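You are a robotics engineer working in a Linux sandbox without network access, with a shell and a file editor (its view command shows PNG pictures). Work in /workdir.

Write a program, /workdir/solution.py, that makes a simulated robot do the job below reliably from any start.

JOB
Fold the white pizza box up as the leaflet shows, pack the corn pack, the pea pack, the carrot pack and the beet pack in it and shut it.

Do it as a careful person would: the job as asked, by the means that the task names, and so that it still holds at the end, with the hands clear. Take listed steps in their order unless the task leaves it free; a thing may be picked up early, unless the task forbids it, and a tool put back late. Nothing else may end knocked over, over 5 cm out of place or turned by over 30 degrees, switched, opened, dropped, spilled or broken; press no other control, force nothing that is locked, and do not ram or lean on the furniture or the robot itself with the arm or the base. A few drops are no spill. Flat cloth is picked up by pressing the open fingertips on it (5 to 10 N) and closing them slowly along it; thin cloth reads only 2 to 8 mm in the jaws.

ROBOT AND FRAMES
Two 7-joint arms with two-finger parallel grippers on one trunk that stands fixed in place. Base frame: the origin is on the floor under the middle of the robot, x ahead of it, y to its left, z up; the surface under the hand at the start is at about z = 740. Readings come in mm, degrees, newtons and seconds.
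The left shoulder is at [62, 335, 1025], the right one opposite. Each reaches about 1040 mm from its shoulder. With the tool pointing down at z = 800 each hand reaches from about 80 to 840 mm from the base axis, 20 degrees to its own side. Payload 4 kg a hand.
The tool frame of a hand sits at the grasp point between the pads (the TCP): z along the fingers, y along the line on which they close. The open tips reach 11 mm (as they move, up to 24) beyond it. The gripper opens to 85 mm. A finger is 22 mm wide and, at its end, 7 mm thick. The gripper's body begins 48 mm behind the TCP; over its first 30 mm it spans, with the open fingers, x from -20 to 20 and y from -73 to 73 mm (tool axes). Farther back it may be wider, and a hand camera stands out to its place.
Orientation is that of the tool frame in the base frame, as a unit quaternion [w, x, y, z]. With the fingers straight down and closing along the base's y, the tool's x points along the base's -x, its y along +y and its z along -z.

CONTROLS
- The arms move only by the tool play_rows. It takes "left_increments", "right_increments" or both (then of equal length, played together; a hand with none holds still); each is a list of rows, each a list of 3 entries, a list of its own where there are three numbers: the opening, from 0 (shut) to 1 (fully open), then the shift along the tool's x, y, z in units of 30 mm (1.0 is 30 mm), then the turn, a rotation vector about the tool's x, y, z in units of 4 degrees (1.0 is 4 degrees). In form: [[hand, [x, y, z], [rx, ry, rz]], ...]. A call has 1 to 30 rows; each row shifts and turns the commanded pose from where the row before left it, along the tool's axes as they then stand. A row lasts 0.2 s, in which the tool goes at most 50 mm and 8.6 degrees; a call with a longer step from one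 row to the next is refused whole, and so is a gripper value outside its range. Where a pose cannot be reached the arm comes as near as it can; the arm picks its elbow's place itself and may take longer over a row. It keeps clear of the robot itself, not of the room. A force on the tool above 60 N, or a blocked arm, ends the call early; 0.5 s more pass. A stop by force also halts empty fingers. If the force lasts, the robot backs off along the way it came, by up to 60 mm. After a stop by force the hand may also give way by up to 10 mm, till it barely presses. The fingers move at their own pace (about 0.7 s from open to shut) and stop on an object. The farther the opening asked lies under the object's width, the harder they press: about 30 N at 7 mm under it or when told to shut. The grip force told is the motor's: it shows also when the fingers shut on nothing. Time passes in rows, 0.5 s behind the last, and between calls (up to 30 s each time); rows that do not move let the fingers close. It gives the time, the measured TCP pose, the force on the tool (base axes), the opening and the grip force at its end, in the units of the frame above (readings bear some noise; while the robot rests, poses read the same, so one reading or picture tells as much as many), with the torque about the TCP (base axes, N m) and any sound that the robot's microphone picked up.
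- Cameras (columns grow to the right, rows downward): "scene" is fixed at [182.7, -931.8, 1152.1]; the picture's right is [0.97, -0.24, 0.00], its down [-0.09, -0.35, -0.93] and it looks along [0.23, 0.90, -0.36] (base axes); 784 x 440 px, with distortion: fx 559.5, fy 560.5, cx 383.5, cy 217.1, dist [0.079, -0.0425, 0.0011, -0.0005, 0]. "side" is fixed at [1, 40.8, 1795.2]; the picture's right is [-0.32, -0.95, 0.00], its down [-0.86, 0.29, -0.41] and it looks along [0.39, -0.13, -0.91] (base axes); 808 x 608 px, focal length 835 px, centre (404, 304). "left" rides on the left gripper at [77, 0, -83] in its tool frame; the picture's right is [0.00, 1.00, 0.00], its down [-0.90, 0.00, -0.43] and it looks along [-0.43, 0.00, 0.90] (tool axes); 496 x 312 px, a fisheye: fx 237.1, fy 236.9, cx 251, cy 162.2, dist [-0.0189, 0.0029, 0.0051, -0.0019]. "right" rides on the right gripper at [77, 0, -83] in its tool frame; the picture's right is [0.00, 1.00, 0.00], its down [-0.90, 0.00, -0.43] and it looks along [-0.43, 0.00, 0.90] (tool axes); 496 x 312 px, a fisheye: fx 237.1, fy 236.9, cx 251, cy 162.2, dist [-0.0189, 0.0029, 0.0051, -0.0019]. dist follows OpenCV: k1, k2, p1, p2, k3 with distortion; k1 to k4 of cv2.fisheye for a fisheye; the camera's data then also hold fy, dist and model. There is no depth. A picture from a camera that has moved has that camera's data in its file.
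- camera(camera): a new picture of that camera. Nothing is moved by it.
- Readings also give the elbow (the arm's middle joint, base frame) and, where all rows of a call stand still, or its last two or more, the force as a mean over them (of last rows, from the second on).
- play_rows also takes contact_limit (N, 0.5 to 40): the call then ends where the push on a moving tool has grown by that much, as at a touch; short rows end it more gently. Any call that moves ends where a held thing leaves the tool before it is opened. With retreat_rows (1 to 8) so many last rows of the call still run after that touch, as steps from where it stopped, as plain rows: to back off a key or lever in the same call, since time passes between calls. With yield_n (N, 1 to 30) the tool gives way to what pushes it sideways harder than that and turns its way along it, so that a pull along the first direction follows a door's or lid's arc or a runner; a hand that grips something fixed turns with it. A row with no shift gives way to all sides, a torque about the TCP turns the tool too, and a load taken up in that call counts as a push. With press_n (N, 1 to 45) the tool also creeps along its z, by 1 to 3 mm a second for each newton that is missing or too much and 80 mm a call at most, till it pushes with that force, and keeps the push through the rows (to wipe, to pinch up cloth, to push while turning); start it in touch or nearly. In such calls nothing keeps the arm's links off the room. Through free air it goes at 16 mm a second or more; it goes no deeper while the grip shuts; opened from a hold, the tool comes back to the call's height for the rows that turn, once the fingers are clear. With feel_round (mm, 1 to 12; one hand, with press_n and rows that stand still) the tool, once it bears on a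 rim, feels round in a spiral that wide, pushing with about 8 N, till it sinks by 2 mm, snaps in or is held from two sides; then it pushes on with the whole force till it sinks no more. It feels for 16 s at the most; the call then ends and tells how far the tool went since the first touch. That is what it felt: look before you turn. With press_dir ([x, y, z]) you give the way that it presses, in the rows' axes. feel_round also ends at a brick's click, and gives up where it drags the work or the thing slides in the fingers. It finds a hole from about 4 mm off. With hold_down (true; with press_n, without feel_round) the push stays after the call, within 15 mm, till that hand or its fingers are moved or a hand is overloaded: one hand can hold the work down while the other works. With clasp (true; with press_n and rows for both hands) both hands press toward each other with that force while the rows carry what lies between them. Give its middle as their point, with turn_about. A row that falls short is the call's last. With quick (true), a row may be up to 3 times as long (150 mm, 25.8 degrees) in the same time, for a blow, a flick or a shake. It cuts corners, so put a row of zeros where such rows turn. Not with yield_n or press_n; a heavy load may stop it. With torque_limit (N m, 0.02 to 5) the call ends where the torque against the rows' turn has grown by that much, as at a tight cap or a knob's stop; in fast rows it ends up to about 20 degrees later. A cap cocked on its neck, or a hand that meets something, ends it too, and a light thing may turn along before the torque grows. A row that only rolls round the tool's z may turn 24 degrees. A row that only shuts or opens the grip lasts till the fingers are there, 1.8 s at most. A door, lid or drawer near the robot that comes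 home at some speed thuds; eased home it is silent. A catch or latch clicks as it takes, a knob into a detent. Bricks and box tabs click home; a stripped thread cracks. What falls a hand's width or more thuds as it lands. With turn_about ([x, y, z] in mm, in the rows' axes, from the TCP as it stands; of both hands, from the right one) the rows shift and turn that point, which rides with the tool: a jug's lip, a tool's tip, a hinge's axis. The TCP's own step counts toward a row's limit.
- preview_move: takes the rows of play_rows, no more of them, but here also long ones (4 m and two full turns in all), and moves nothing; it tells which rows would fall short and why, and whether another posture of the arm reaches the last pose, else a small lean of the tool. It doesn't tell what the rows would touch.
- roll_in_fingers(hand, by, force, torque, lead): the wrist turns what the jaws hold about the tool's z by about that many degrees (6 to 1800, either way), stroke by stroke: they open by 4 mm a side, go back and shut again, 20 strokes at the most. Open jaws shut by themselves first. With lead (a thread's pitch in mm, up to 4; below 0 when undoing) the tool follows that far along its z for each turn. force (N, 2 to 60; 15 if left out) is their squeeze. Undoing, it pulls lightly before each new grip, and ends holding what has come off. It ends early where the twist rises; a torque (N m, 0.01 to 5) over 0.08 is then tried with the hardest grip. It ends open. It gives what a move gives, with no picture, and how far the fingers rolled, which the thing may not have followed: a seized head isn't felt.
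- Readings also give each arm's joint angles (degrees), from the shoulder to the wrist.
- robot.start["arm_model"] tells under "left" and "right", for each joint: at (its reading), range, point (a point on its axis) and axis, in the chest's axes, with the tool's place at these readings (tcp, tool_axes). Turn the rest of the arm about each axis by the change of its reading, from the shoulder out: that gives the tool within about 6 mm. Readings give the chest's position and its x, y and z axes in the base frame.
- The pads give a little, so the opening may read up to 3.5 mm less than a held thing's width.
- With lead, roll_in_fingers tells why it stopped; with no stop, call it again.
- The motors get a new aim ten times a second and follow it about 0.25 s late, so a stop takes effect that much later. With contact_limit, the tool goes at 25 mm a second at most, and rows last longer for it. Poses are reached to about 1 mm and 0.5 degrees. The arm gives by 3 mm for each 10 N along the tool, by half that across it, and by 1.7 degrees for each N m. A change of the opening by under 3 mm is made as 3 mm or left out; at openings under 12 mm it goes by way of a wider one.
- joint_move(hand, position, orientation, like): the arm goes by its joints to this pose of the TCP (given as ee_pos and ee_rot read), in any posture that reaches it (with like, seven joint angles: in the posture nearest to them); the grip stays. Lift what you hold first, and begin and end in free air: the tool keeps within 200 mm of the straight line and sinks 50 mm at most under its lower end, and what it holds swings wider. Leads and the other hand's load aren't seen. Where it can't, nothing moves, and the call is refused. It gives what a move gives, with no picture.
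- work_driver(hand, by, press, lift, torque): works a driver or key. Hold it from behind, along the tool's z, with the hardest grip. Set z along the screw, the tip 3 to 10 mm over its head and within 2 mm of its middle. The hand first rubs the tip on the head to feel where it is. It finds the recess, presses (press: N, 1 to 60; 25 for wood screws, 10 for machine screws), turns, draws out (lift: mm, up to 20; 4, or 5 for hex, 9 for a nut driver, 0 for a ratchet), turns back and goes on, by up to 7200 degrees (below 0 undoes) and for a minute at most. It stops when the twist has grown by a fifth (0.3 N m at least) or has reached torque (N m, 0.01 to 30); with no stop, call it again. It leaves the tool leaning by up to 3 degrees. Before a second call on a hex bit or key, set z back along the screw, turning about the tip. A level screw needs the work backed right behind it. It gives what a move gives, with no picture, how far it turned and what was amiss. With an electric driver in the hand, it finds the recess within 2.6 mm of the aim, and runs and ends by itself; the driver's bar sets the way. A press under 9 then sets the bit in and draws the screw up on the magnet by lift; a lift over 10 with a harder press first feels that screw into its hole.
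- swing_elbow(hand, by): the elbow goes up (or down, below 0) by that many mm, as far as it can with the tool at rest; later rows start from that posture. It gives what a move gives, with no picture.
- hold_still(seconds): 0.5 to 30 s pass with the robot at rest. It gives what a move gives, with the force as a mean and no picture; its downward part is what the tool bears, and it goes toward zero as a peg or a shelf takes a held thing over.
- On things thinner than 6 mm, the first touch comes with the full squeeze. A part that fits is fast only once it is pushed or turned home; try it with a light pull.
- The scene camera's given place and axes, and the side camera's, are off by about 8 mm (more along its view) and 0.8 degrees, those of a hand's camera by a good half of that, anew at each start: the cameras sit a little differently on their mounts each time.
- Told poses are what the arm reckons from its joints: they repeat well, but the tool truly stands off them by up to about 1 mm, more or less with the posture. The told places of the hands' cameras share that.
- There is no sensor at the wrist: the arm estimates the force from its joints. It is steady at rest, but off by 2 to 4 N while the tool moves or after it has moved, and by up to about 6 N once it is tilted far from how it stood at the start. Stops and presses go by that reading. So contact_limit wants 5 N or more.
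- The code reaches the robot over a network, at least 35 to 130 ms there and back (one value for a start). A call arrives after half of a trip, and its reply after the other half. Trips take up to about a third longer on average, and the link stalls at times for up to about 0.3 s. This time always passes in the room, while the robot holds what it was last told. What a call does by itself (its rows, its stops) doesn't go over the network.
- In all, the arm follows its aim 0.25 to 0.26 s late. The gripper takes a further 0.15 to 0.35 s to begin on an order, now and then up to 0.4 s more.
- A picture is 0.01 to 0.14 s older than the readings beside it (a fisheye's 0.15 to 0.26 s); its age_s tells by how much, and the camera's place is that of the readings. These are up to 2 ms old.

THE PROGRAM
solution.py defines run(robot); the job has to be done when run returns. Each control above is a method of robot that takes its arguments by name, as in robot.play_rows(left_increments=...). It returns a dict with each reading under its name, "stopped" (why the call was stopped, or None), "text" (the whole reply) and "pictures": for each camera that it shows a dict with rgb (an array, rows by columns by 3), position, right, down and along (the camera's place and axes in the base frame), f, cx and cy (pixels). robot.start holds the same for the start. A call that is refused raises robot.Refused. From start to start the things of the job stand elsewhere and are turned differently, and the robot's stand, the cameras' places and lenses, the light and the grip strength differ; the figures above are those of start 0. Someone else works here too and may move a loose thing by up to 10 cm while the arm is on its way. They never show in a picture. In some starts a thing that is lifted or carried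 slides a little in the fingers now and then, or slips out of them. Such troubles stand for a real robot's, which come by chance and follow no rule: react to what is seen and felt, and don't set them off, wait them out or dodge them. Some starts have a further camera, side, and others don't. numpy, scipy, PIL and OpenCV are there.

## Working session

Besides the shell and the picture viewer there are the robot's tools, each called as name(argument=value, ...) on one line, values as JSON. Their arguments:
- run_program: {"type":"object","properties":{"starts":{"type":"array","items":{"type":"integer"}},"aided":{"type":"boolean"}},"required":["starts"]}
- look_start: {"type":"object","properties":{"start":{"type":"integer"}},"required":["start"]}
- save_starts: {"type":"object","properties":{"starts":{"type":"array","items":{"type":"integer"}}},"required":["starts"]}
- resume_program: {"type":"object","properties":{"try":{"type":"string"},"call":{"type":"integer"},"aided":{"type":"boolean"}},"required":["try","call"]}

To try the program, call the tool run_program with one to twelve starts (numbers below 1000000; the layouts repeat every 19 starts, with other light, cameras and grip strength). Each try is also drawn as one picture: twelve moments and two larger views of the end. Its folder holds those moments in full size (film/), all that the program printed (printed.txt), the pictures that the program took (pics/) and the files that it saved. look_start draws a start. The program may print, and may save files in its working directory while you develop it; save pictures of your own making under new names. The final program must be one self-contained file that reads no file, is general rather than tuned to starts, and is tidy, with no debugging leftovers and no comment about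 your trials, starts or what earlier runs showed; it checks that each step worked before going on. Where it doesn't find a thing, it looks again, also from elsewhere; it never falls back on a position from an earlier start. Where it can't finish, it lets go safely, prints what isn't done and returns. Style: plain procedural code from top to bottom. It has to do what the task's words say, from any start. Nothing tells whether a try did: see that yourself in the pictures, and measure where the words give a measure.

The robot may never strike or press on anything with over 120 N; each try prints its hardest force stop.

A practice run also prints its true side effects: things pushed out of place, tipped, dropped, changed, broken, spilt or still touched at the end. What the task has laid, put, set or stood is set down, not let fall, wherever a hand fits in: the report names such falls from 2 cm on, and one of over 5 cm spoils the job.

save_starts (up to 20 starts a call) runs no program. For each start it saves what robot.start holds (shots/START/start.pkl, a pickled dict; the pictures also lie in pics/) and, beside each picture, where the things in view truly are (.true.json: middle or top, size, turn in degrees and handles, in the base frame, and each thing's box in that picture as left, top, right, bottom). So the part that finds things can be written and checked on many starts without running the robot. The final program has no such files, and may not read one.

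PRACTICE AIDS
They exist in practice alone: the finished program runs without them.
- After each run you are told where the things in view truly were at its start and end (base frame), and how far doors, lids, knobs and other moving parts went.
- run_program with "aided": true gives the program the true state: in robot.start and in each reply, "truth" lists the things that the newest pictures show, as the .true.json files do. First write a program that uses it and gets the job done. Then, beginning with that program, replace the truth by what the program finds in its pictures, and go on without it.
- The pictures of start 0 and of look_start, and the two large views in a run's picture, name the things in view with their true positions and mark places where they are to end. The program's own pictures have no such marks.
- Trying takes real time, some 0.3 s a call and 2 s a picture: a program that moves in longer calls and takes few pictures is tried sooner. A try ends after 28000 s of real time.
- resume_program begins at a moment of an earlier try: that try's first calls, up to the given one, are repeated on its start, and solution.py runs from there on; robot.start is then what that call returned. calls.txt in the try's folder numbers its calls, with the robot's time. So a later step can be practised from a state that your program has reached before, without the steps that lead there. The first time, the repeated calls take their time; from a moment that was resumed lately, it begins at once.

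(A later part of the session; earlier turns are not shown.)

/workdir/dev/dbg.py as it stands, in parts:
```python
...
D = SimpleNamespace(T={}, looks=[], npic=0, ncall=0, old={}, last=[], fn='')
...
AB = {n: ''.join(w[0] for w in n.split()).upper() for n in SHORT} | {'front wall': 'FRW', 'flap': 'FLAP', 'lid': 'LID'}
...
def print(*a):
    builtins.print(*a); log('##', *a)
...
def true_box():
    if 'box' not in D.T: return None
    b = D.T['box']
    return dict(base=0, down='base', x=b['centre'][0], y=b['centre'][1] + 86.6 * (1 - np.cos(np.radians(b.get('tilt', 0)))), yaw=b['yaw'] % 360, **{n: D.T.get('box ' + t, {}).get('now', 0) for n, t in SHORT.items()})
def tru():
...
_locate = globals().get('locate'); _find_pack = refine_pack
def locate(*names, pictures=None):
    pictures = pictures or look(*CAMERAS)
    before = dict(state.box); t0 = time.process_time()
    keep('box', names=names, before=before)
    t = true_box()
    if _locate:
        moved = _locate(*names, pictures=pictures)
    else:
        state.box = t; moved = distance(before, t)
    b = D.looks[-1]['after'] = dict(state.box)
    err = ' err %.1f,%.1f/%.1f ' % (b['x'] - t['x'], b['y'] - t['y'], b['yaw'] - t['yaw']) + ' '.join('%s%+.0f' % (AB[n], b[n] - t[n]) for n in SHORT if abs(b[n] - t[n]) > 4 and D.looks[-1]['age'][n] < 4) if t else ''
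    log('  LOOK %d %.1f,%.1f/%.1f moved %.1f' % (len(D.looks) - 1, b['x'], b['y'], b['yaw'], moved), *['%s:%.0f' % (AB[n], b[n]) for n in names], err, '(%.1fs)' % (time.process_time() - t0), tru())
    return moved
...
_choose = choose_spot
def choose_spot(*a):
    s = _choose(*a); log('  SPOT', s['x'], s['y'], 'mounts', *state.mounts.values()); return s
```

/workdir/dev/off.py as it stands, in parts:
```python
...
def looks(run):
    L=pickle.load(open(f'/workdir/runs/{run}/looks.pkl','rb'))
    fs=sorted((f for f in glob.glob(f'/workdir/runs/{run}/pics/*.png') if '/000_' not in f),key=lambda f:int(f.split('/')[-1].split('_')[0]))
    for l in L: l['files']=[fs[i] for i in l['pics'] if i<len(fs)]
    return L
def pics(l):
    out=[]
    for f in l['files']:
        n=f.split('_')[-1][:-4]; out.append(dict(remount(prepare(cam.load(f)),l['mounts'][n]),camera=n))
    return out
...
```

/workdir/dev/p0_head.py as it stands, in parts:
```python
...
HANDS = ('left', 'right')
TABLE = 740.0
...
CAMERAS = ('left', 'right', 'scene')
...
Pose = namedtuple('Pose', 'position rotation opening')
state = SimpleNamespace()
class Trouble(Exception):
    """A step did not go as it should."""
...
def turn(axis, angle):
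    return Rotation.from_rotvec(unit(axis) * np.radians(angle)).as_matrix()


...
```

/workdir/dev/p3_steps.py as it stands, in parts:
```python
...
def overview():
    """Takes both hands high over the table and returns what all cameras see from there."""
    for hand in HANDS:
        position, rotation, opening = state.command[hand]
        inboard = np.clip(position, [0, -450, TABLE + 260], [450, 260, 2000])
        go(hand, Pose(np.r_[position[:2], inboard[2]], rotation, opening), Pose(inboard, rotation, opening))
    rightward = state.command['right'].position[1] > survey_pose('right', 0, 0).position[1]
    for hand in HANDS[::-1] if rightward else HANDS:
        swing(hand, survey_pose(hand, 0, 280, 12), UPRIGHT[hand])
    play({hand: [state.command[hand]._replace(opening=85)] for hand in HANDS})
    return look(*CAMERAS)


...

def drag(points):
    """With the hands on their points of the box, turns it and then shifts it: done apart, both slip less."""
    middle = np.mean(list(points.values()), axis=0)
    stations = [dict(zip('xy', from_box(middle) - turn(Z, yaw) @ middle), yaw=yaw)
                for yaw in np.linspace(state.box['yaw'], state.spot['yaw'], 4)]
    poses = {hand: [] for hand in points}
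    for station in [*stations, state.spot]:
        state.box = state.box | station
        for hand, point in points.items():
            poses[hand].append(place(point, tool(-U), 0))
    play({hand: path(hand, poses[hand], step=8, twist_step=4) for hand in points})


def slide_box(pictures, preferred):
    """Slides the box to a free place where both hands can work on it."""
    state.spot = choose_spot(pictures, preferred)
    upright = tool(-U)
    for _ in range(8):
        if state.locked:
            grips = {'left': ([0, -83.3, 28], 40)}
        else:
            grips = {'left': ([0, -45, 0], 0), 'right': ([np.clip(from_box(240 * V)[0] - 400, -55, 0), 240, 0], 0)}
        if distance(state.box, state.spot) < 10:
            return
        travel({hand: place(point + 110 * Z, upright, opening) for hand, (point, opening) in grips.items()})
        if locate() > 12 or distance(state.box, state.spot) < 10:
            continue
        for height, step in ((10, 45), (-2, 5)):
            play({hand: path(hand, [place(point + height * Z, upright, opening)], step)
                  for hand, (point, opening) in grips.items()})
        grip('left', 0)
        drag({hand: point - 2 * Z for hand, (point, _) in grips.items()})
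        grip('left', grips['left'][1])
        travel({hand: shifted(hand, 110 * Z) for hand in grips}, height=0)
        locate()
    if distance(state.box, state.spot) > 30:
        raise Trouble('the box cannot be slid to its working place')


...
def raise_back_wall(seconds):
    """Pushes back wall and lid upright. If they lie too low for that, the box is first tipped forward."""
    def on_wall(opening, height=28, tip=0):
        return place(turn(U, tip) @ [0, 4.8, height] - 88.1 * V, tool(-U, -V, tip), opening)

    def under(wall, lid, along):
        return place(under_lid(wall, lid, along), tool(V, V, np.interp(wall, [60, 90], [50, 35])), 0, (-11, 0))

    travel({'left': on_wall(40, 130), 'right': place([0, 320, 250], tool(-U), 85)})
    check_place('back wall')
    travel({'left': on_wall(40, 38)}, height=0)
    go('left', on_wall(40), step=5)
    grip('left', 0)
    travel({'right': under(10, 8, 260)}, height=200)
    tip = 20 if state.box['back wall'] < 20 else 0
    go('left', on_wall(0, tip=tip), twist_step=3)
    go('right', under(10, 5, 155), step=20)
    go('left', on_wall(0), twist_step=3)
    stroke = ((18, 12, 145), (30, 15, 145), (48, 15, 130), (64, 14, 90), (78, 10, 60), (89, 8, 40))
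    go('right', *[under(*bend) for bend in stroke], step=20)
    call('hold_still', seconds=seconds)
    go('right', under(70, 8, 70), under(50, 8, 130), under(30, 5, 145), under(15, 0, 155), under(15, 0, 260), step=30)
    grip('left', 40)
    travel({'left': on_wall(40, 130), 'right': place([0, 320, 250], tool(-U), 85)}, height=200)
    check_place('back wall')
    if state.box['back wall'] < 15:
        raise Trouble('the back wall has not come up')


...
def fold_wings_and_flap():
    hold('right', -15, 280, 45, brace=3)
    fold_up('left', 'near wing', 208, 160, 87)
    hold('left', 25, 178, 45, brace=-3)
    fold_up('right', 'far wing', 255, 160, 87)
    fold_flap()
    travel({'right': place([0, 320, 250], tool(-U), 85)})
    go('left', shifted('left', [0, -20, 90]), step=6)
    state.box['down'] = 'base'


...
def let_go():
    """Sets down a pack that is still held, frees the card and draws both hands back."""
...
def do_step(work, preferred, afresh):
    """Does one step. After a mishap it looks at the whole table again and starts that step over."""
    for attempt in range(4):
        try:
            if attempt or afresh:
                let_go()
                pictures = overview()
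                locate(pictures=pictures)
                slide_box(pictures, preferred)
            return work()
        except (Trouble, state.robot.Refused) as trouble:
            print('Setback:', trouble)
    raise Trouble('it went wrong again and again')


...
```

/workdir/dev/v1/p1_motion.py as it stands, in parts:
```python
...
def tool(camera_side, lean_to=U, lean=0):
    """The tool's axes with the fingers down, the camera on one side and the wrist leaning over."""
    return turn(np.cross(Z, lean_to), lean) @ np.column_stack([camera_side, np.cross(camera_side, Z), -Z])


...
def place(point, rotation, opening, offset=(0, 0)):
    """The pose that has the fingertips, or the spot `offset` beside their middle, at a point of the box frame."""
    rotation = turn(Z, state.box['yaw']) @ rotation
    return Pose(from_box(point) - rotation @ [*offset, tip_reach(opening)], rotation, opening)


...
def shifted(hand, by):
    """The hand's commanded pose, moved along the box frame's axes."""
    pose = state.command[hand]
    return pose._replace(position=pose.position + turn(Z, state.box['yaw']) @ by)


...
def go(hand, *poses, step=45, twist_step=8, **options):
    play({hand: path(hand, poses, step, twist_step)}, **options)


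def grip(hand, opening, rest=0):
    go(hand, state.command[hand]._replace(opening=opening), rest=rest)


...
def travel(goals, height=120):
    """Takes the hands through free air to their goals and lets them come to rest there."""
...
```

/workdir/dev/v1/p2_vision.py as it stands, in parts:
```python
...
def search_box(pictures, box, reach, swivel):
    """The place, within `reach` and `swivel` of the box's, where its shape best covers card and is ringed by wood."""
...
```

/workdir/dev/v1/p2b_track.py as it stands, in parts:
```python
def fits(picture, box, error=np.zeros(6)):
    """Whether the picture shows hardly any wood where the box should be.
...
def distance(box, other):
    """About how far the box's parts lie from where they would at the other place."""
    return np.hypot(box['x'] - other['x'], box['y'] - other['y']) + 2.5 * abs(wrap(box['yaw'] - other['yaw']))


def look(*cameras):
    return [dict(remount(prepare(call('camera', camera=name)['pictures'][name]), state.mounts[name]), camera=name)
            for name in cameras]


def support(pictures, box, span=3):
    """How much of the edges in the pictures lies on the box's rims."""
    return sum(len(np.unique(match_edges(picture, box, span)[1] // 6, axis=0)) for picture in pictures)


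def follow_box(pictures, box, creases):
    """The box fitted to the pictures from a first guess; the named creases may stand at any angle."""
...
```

View /workdir/a.png

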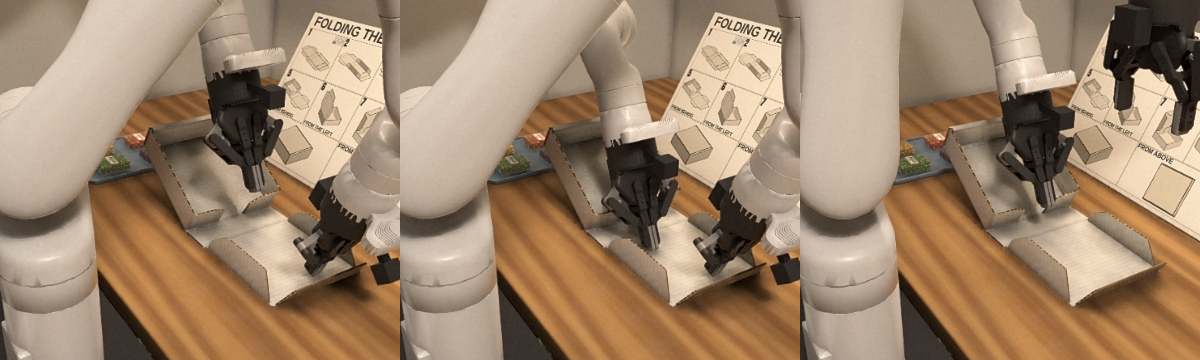

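```bash
cd /workdir && python3 - <<'EOF'
def sub(a,b):
    global s
    assert s.count(a)==1,(a,s.count(a)); s=s.replace(a,b)
p='dev/p2b_track.py'; s=open(p).read()
a=s.index('def locate('); b=s.index('def choose_spot(')
s=s[:a]+'''def find_box(pictures, expected, creases):
    """The box as the pictures show it; if it is not quite where expected, the table round there is searched too."""
    box = follow_box(pictures, expected, creases)
    if distance(box, expected) > 8 or not all(fits(picture, box) for picture in pictures):
        found = search_box(pictures, expected | {name: box[name] for name in creases}, 130, 40)
        guesses = [found | {'x': found['x'] + x, 'y': found['y'] + y}
                   for x, y in ((0, 0), (15, 0), (-15, 0), (0, 25), (0, -25))]
        other = max((follow_box(pictures, guess, ()) for guess in guesses), key=partial(support, pictures))
        if support(pictures, other) > 1.05 * support(pictures, box):
            box = follow_box(pictures, other, creases)
    return box


def locate(*creases, pictures=None):
    """Finds the box again and measures the named creases. Returns how far the box has moved."""
    pictures = pictures or look(*CAMERAS)
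    before = state.box
    box = max((find_box(pictures, before | {'down': down}, creases) for down in {before['down'], 'base'}),
              key=partial(support, pictures))
    if support(pictures, box) < 80:
        raise Trouble('the box does not look as it should')
    state.box = box
    return distance(box, before)


'''+s[b:]
open(p,'w').write(s)
p='dev/p3_steps.py'; s=open(p).read()
sub('''    travel({'right': place([0, 320, 250], tool(-U), 85)})
    go('left', shifted('left', [0, -20, 90]), step=6)
    state.box['down'] = 'base'
''','')
sub('''    for hand in HANDS:
        position, rotation, opening = state.command[hand]
        back = max(0, TABLE + 200 - position[2])
        go(hand, Pose(position - back * rotation[:, 2], rotation, opening), step=20)
    state.box['down'] = 'base'
''','''    for hand in sorted(HANDS, key=lambda hand: -state.command[hand].position[2]):
        position, rotation, opening = state.command[hand]
        back = max(0, TABLE + 200 - position[2])
        go(hand, Pose(position - back * rotation[:, 2], rotation, opening), step=8)
''')
sub('''            if attempt or afresh:
                let_go()
                pictures = overview()
                locate(pictures=pictures)
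                slide_box(pictures, preferred)
            return work()
''','''            if attempt or afresh or state.box['down'] != 'base':
                let_go()
                pictures = overview()
                locate(pictures=pictures)
                state.spot = choose_spot(pictures, preferred)
                if state.box['down'] != 'base':
                    rock_onto_base()
                slide_box()
            return work()
''')
sub('''def slide_box(pictures, preferred):
    """Slides the box to a free place where both hands can work on it."""
    state.spot = choose_spot(pictures, preferred)
''','''def slide_box():
    """Slides the box to the free spot that was chosen, where both hands can work on it."""
''')
sub('''def drag(points):''','''def rock_onto_base():
    """Takes the box that has stayed lying on its back by one side and sets it down on its base."""
    def at(tip, opening, height=30):
        return place(turn(U, -tip) @ [81.5, -90, height] + 86.6 * V, tool(V, V, tip - 25), opening)

    tipped = state.box['back wall'] + state.box['lid']
    travel({'left': at(tipped, 40)}, height=200)
    grip('left', 0)
    go('left', at(tipped / 2, 0), at(0, 0), twist_step=3)
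    grip('left', 40)
    go('left', at(0, 40, 130), rest=2)
    locate()
    if state.box['down'] != 'base':
        raise Trouble('the box still lies on its back')


def drag(points):''')
open(p,'w').write(s)
p='dev/dbg.py'; s=open(p).read()
sub("return dict(base=0, down='base', x=","return dict(base=0, down='lid' if b.get('tilt', 0) > 15 else 'base', x=")
sub("(len(D.looks) - 1, b['x'], b['y'], b['yaw'], moved), *['%s:%.0f' % (AB[n], b[n]) for n in names], err,","(len(D.looks) - 1, b['x'], b['y'], b['yaw'], moved), *['%s:%.0f' % (AB[n], b[n]) for n in names], err, 'ONBACK' * (b['down'] == 'lid'),")
open(p,'w').write(s)
EOF
cat dev/off.py; cat > dev/tv6.py <<'EOF'
exec(open('/workdir/dev/off.py').read())
for run in sys.argv[1:]:
    out=[]
    for i,l in enumerate(looks(run)):
        if l['kind']!='box' or l['before']['down']!='lid' and not (run<'048' and 20<l['before']['back wall']<45): continue
        state.locked=True; P=pics(l); b=l['before']
        r={d:find_box(P,b|{'down':d},l['names']) for d in ('base','lid')}
        out.append('%d:%s %d/%d'%(i,'L' if l['after']['down']=='lid' else 'B',support(P,r['base']),support(P,r['lid'])))
    print(run,*out,sep='  ')
EOF
python3 dev/tv6.py 046_start114
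```

```text
import sys,glob,time,pickle; sys.path.insert(0,'/workdir/dev')
import cam
from PIL import Image
exec(''.join(open('/workdir/dev/%s.py'%f).read() for f in ('p0_head','p1_motion','p2_vision','p2b_track')))
np.set_printoptions(suppress=True,precision=2,linewidth=200)
AB = {n: ''.join(w[0] for w in n.split()).upper() for n in PANELS} | {'front wall': 'FRW', 'flap': 'FLAP', 'lid': 'LID'}
def looks(run):
    L=pickle.load(open(f'/workdir/runs/{run}/looks.pkl','rb'))
    fs=sorted((f for f in glob.glob(f'/workdir/runs/{run}/pics/*.png') if '/000_' not in f),key=lambda f:int(f.split('/')[-1].split('_')[0]))
    for l in L: l['files']=[fs[i] for i in l['pics'] if i<len(fs)]
    return L
def pics(l):
    out=[]
    for f in l['files']:
        n=f.split('_')[-1][:-4]; out.append(dict(remount(prepare(cam.load(f)),l['mounts'][n]),camera=n))
    return out
def draw(p,b=None,crop=True):
    im=p['rgb'].clip(0,255).astype(np.uint8).copy()
    if b:
        for q in project(p,np.vstack(outlines(b))):
            if abs(q).max()<2000: cv2.circle(im,tuple(np.round(q).astype(int)),0,(0,0,255),-1)
    if p['camera']=='scene': im=im[70:382,150:646]
    return im
def save(ims,cols=3):
    while len(ims)%cols: ims.append(0*ims[0])
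    Image.fromarray(np.vstack([np.hstack(ims[i:i+cols]) for i in range(0,len(ims),cols)])).save('/workdir/a.png')
046_start114  2:B 343/153  3:L 115/249  4:L 60/243  5:L 111/280  6:L 84/296  7:L 88/313  8:L 53/228  9:L 62/289  10:L 74/303  11:L 84/258  12:B 267/255  13:B 297/223  14:B 335/168
```

```bash
cd /workdir && ./rs 047_start114 473 "do_step(partial(raise_back_wall, 20), dict(x=420, y=-45, yaw=180), False)"
```

```text
1198 solution.py
```

resume_program(try="047_start114", call=473, aided=true)

```text
start 114: the program ran to its end; ended at 807 s after 37 calls; force stops 0; side effects: none; picture: runs/048_start114/film.png
truly, at the start (base frame, mm): white pizza box middle [387.0, -125.0, 741.0], turned -173.0 degrees; corn pack middle [336.0, 221.0, 753.0], turned -88.0 degrees; white pizza box inside top [387.0, -127.0, 743.0], turned -173.0 degrees; pea pack middle [334.0, 143.0, 753.0], turned -93.0 degrees; carrot pack middle [432.0, 219.0, 753.0], turned -95.0 degrees; beet pack middle [430.0, 141.0, 753.0], turned -89.0 degrees; white pizza box left side middle [493.0, -112.0, 741.0], turned to -0.0 degrees (shut 90.0, open 0.0); white pizza box back wall middle [401.0, -236.0, 741.0], turned to -0.0 degrees (shut 90.0, open 0.0); white pizza box left back ear middle [507.0, -222.0, 741.0], turned to 0.0 degrees (shut 90.0, open 0.0); white pizza box front wall middle [373.0, -14.0, 741.0], turned to -0.0 degrees (shut 90.0, open 0.0); white pizza box left front ear middle [478.0, 0.0, 741.0], turned to -0.0 degrees (shut 90.0, open 0.0); box folding leaflet middle [701.0, -128.0, 873.0], turned -91.0 degrees; pack tray middle [383.0, 181.0, 745.0], turned -91.0 degrees; white pizza box right side middle [281.0, -139.0, 741.0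], turned to -0.0 degrees (shut 90.0, open 0.0); white pizza box wall top middle [369.0, 14.0, 741.0], turned to -0.0 degrees (shut 90.0, open 0.0); white pizza box right back ear middle [295.0, -249.0, 741.0], turned to 0.0 degrees (shut 90.0, open 0.0)
truly, at the end (base frame, mm): white pizza box middle [421.0, -40.0, 741.0], turned 178.0 degrees; corn pack middle [336.0, 221.0, 753.0], turned -88.0 degrees; white pizza box inside top [421.0, -42.0, 743.0], turned 178.0 degrees; pea pack middle [334.0, 143.0, 753.0], turned -93.0 degrees; carrot pack middle [432.0, 219.0, 753.0], turned -95.0 degrees; beet pack middle [430.0, 141.0, 753.0], turned -89.0 degrees; white pizza box wall top middle [424.0, 43.0, 792.0], turned to 87.4 degrees (shut 90.0, open 0.0); white pizza box lid flap middle [414.0, -290.0, 897.0], turned to 54.9 degrees (shut 90.0, open 0.0); white pizza box inner wall middle [424.0, 40.0, 767.0], turned to 91.8 degrees (shut 90.0, open 0.0); white pizza box front wall middle [424.0, 47.0, 767.0], turned to 89.4 degrees (shut 90.0, open 0.0); white pizza box left front ear middle [476.0, 42.0, 767.0], turned to 89.6 degrees (shut 90.0, open 0.0); white pizza box right side middle [340.0, -38.0, 767.0], turned to 89.9 degrees (shut 90.0, open 0.0); white pizza box left side middle [503.0, -43.0, 767.0], turned to 89.7 degrees (shut 90.0, open 0.0); pack tray middle [383.0, 181.0, 745.0], turned -91.0 degrees; white pizza box right back ear middle [365.0, -122.0, 767.0], turned to 88.7 degrees (shut 90.0, open 0.0); white pizza box left back ear middle [472.0, -126.0, 767.0], turned to 88.1 degrees (shut 90.0, open 0.0)
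truly, parts that move: white pizza box left side turns from 90 (shut) to 0 (open) degrees: -0 at the start, -0 to 89.8 on the way, 89.7 at the end; white pizza box back wall turns from 90 (shut) to 0 (open) degrees: -0 at the start, -0 to 90.5 on the way, 90.5 at the end; white pizza box left back ear turns from 90 (shut) to 0 (open) degrees: 0 at the start, 0 to 90 on the way, 88.1 at the end; white pizza box front wall turns from 90 (shut) to 0 (open) degrees: -0 at the start, -0 to 89.9 on the way, 89.4 at the end; white pizza box left front ear turns from 90 (shut) to 0 (open) degrees: -0 at the start, -0 to 89.6 on the way, 89.6 at the end; white pizza box right side turns from 90 (shut) to 0 (open) degrees: -0 at the start, -0 to 89.9 on the way, 89.9 at the end; white pizza box wall top turns from 90 (shut) to 0 (open) degrees: -0 at the start, -0 to 89.1 on the way, 87.4 at the end; white pizza box right back ear turns from 90 (shut) to 0 (open) degrees: 0 at the start, 0 to 90 on the way, 88.7 at the end
```

```bash
cd /workdir && ./lg 114 | cut -c1-130 | head -24; python3 dev/tv6.py 048_start114
```

```text
474 723s let_go:10 R tip 0,319,251 F 0,-1,-1 w85.3 FS=90 NS=90 FBE=88 NBE=88 WT=89 BW=33 FW=97 NW=95 FLAP=55 box=422,-40/179/t33 c
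475 726s let_go:10 L tip 23,121,168 F 0,-0,-3 w0.0 FFE=90 FRW=89 IW=90 
476 728s overview:5 L tip 23,121,239 F 0,-0,-2 w0.0  
477 729s overview:5 R tip 0,319,251 F -0,-1,-1 w85.3  
478 734s overview:8 L tip 15,-85,256 F 0,1,-2 w0.0 q 44,14,-2,96,10,61,-50  
479 735s overview:8 R tip 10,235,269 F 0,-1,-2 w85.3 q 7,-0,-4,113,3,55,-12  
480 737s overview:9 L tip 18,-85,269 F 0,1,-1 w85.3 R tip 9,235,269 F 0,-1,-3 w85.3  
  LOOK 0 421.7,-39.9/178.8 moved 1.4  err -0.3,0.1/-0.2  ONBACK (1.9s) 
  SPOT 420.0 -44.0 mounts [ 1.8  0.5 -0.5  0.2 -0.4  0.2] [ 1.2 -2.4  7.1 -0.4 -0.1 -0. ] [-8.2  4.4 14.   0.1  0.4  0. ]
484 744s rock_onto_base:6 L tip 82,27,74 F -1,-0,-0 w40.5  
485 745s rock_onto_base:7 L tip 82,26,72 F -1,-0,-0 w3.1 box=421,-40/179/t33 
486 748s rock_onto_base:8 L tip 81,-2,30 F -1,-0,-1 w2.7 FBE=87 box=422,-40/179/t1 
487 750s rock_onto_base:9 L tip 81,-3,31 F -1,-0,-1 w40.1 BW=34 box=422,-41/179/t0 
488 751s rock_onto_base:10 L tip 81,-3,130 F -1,1,-3 w40.1  
  LOOK 1 422.6,-40.5/178.2 moved 2.7  err 0.6,0.5/-0.8   (1.8s) 
492 758s raise_back_wall:8 L tip -0,-83,129 F 2,2,-2 w40.1 R tip 0,321,250 F 0,-1,-1 w85.3  
  LOOK 2 421.7,-40.3/178.4 moved 1.3 BW:33  err -0.3,0.7/-0.6   (0.6s) 
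496 761s raise_back_wall:10 L tip -0,-84,39 F 1,-0,-1 w40.1  
497 762s raise_back_wall:11 L tip 0,-83,28 F 1,-1,-2 w40.1  
498 764s raise_back_wall:12 L tip 1,-83,26 F 1,-1,-1 w9.5 FRW=90 IW=92 box=422,-40/179/t0 
499 768s raise_back_wall:13 R tip 0,391,81 F 1,0,-1 w0.0 box=421,-40/178/t0 
500 769s raise_back_wall:15 L tip 0,-83,27 F 1,-1,-2 w9.5  
501 771s raise_back_wall:16 R tip 1,293,40 F 0,1,-2 w0.0 LID=-1 
502 772s raise_back_wall:17 L tip 0,-83,27 F 0,-0,-2 w9.5  
048_start114  0:L 158/344  1:B 327/227
```

```bash
cd /workdir && sed -i "s/    go('left', on_wall(40), step=5)/    go('left', on_wall(40, 29), step=5)/" dev/p3_steps.py && ./mk
```

```text
1188 solution.py
```

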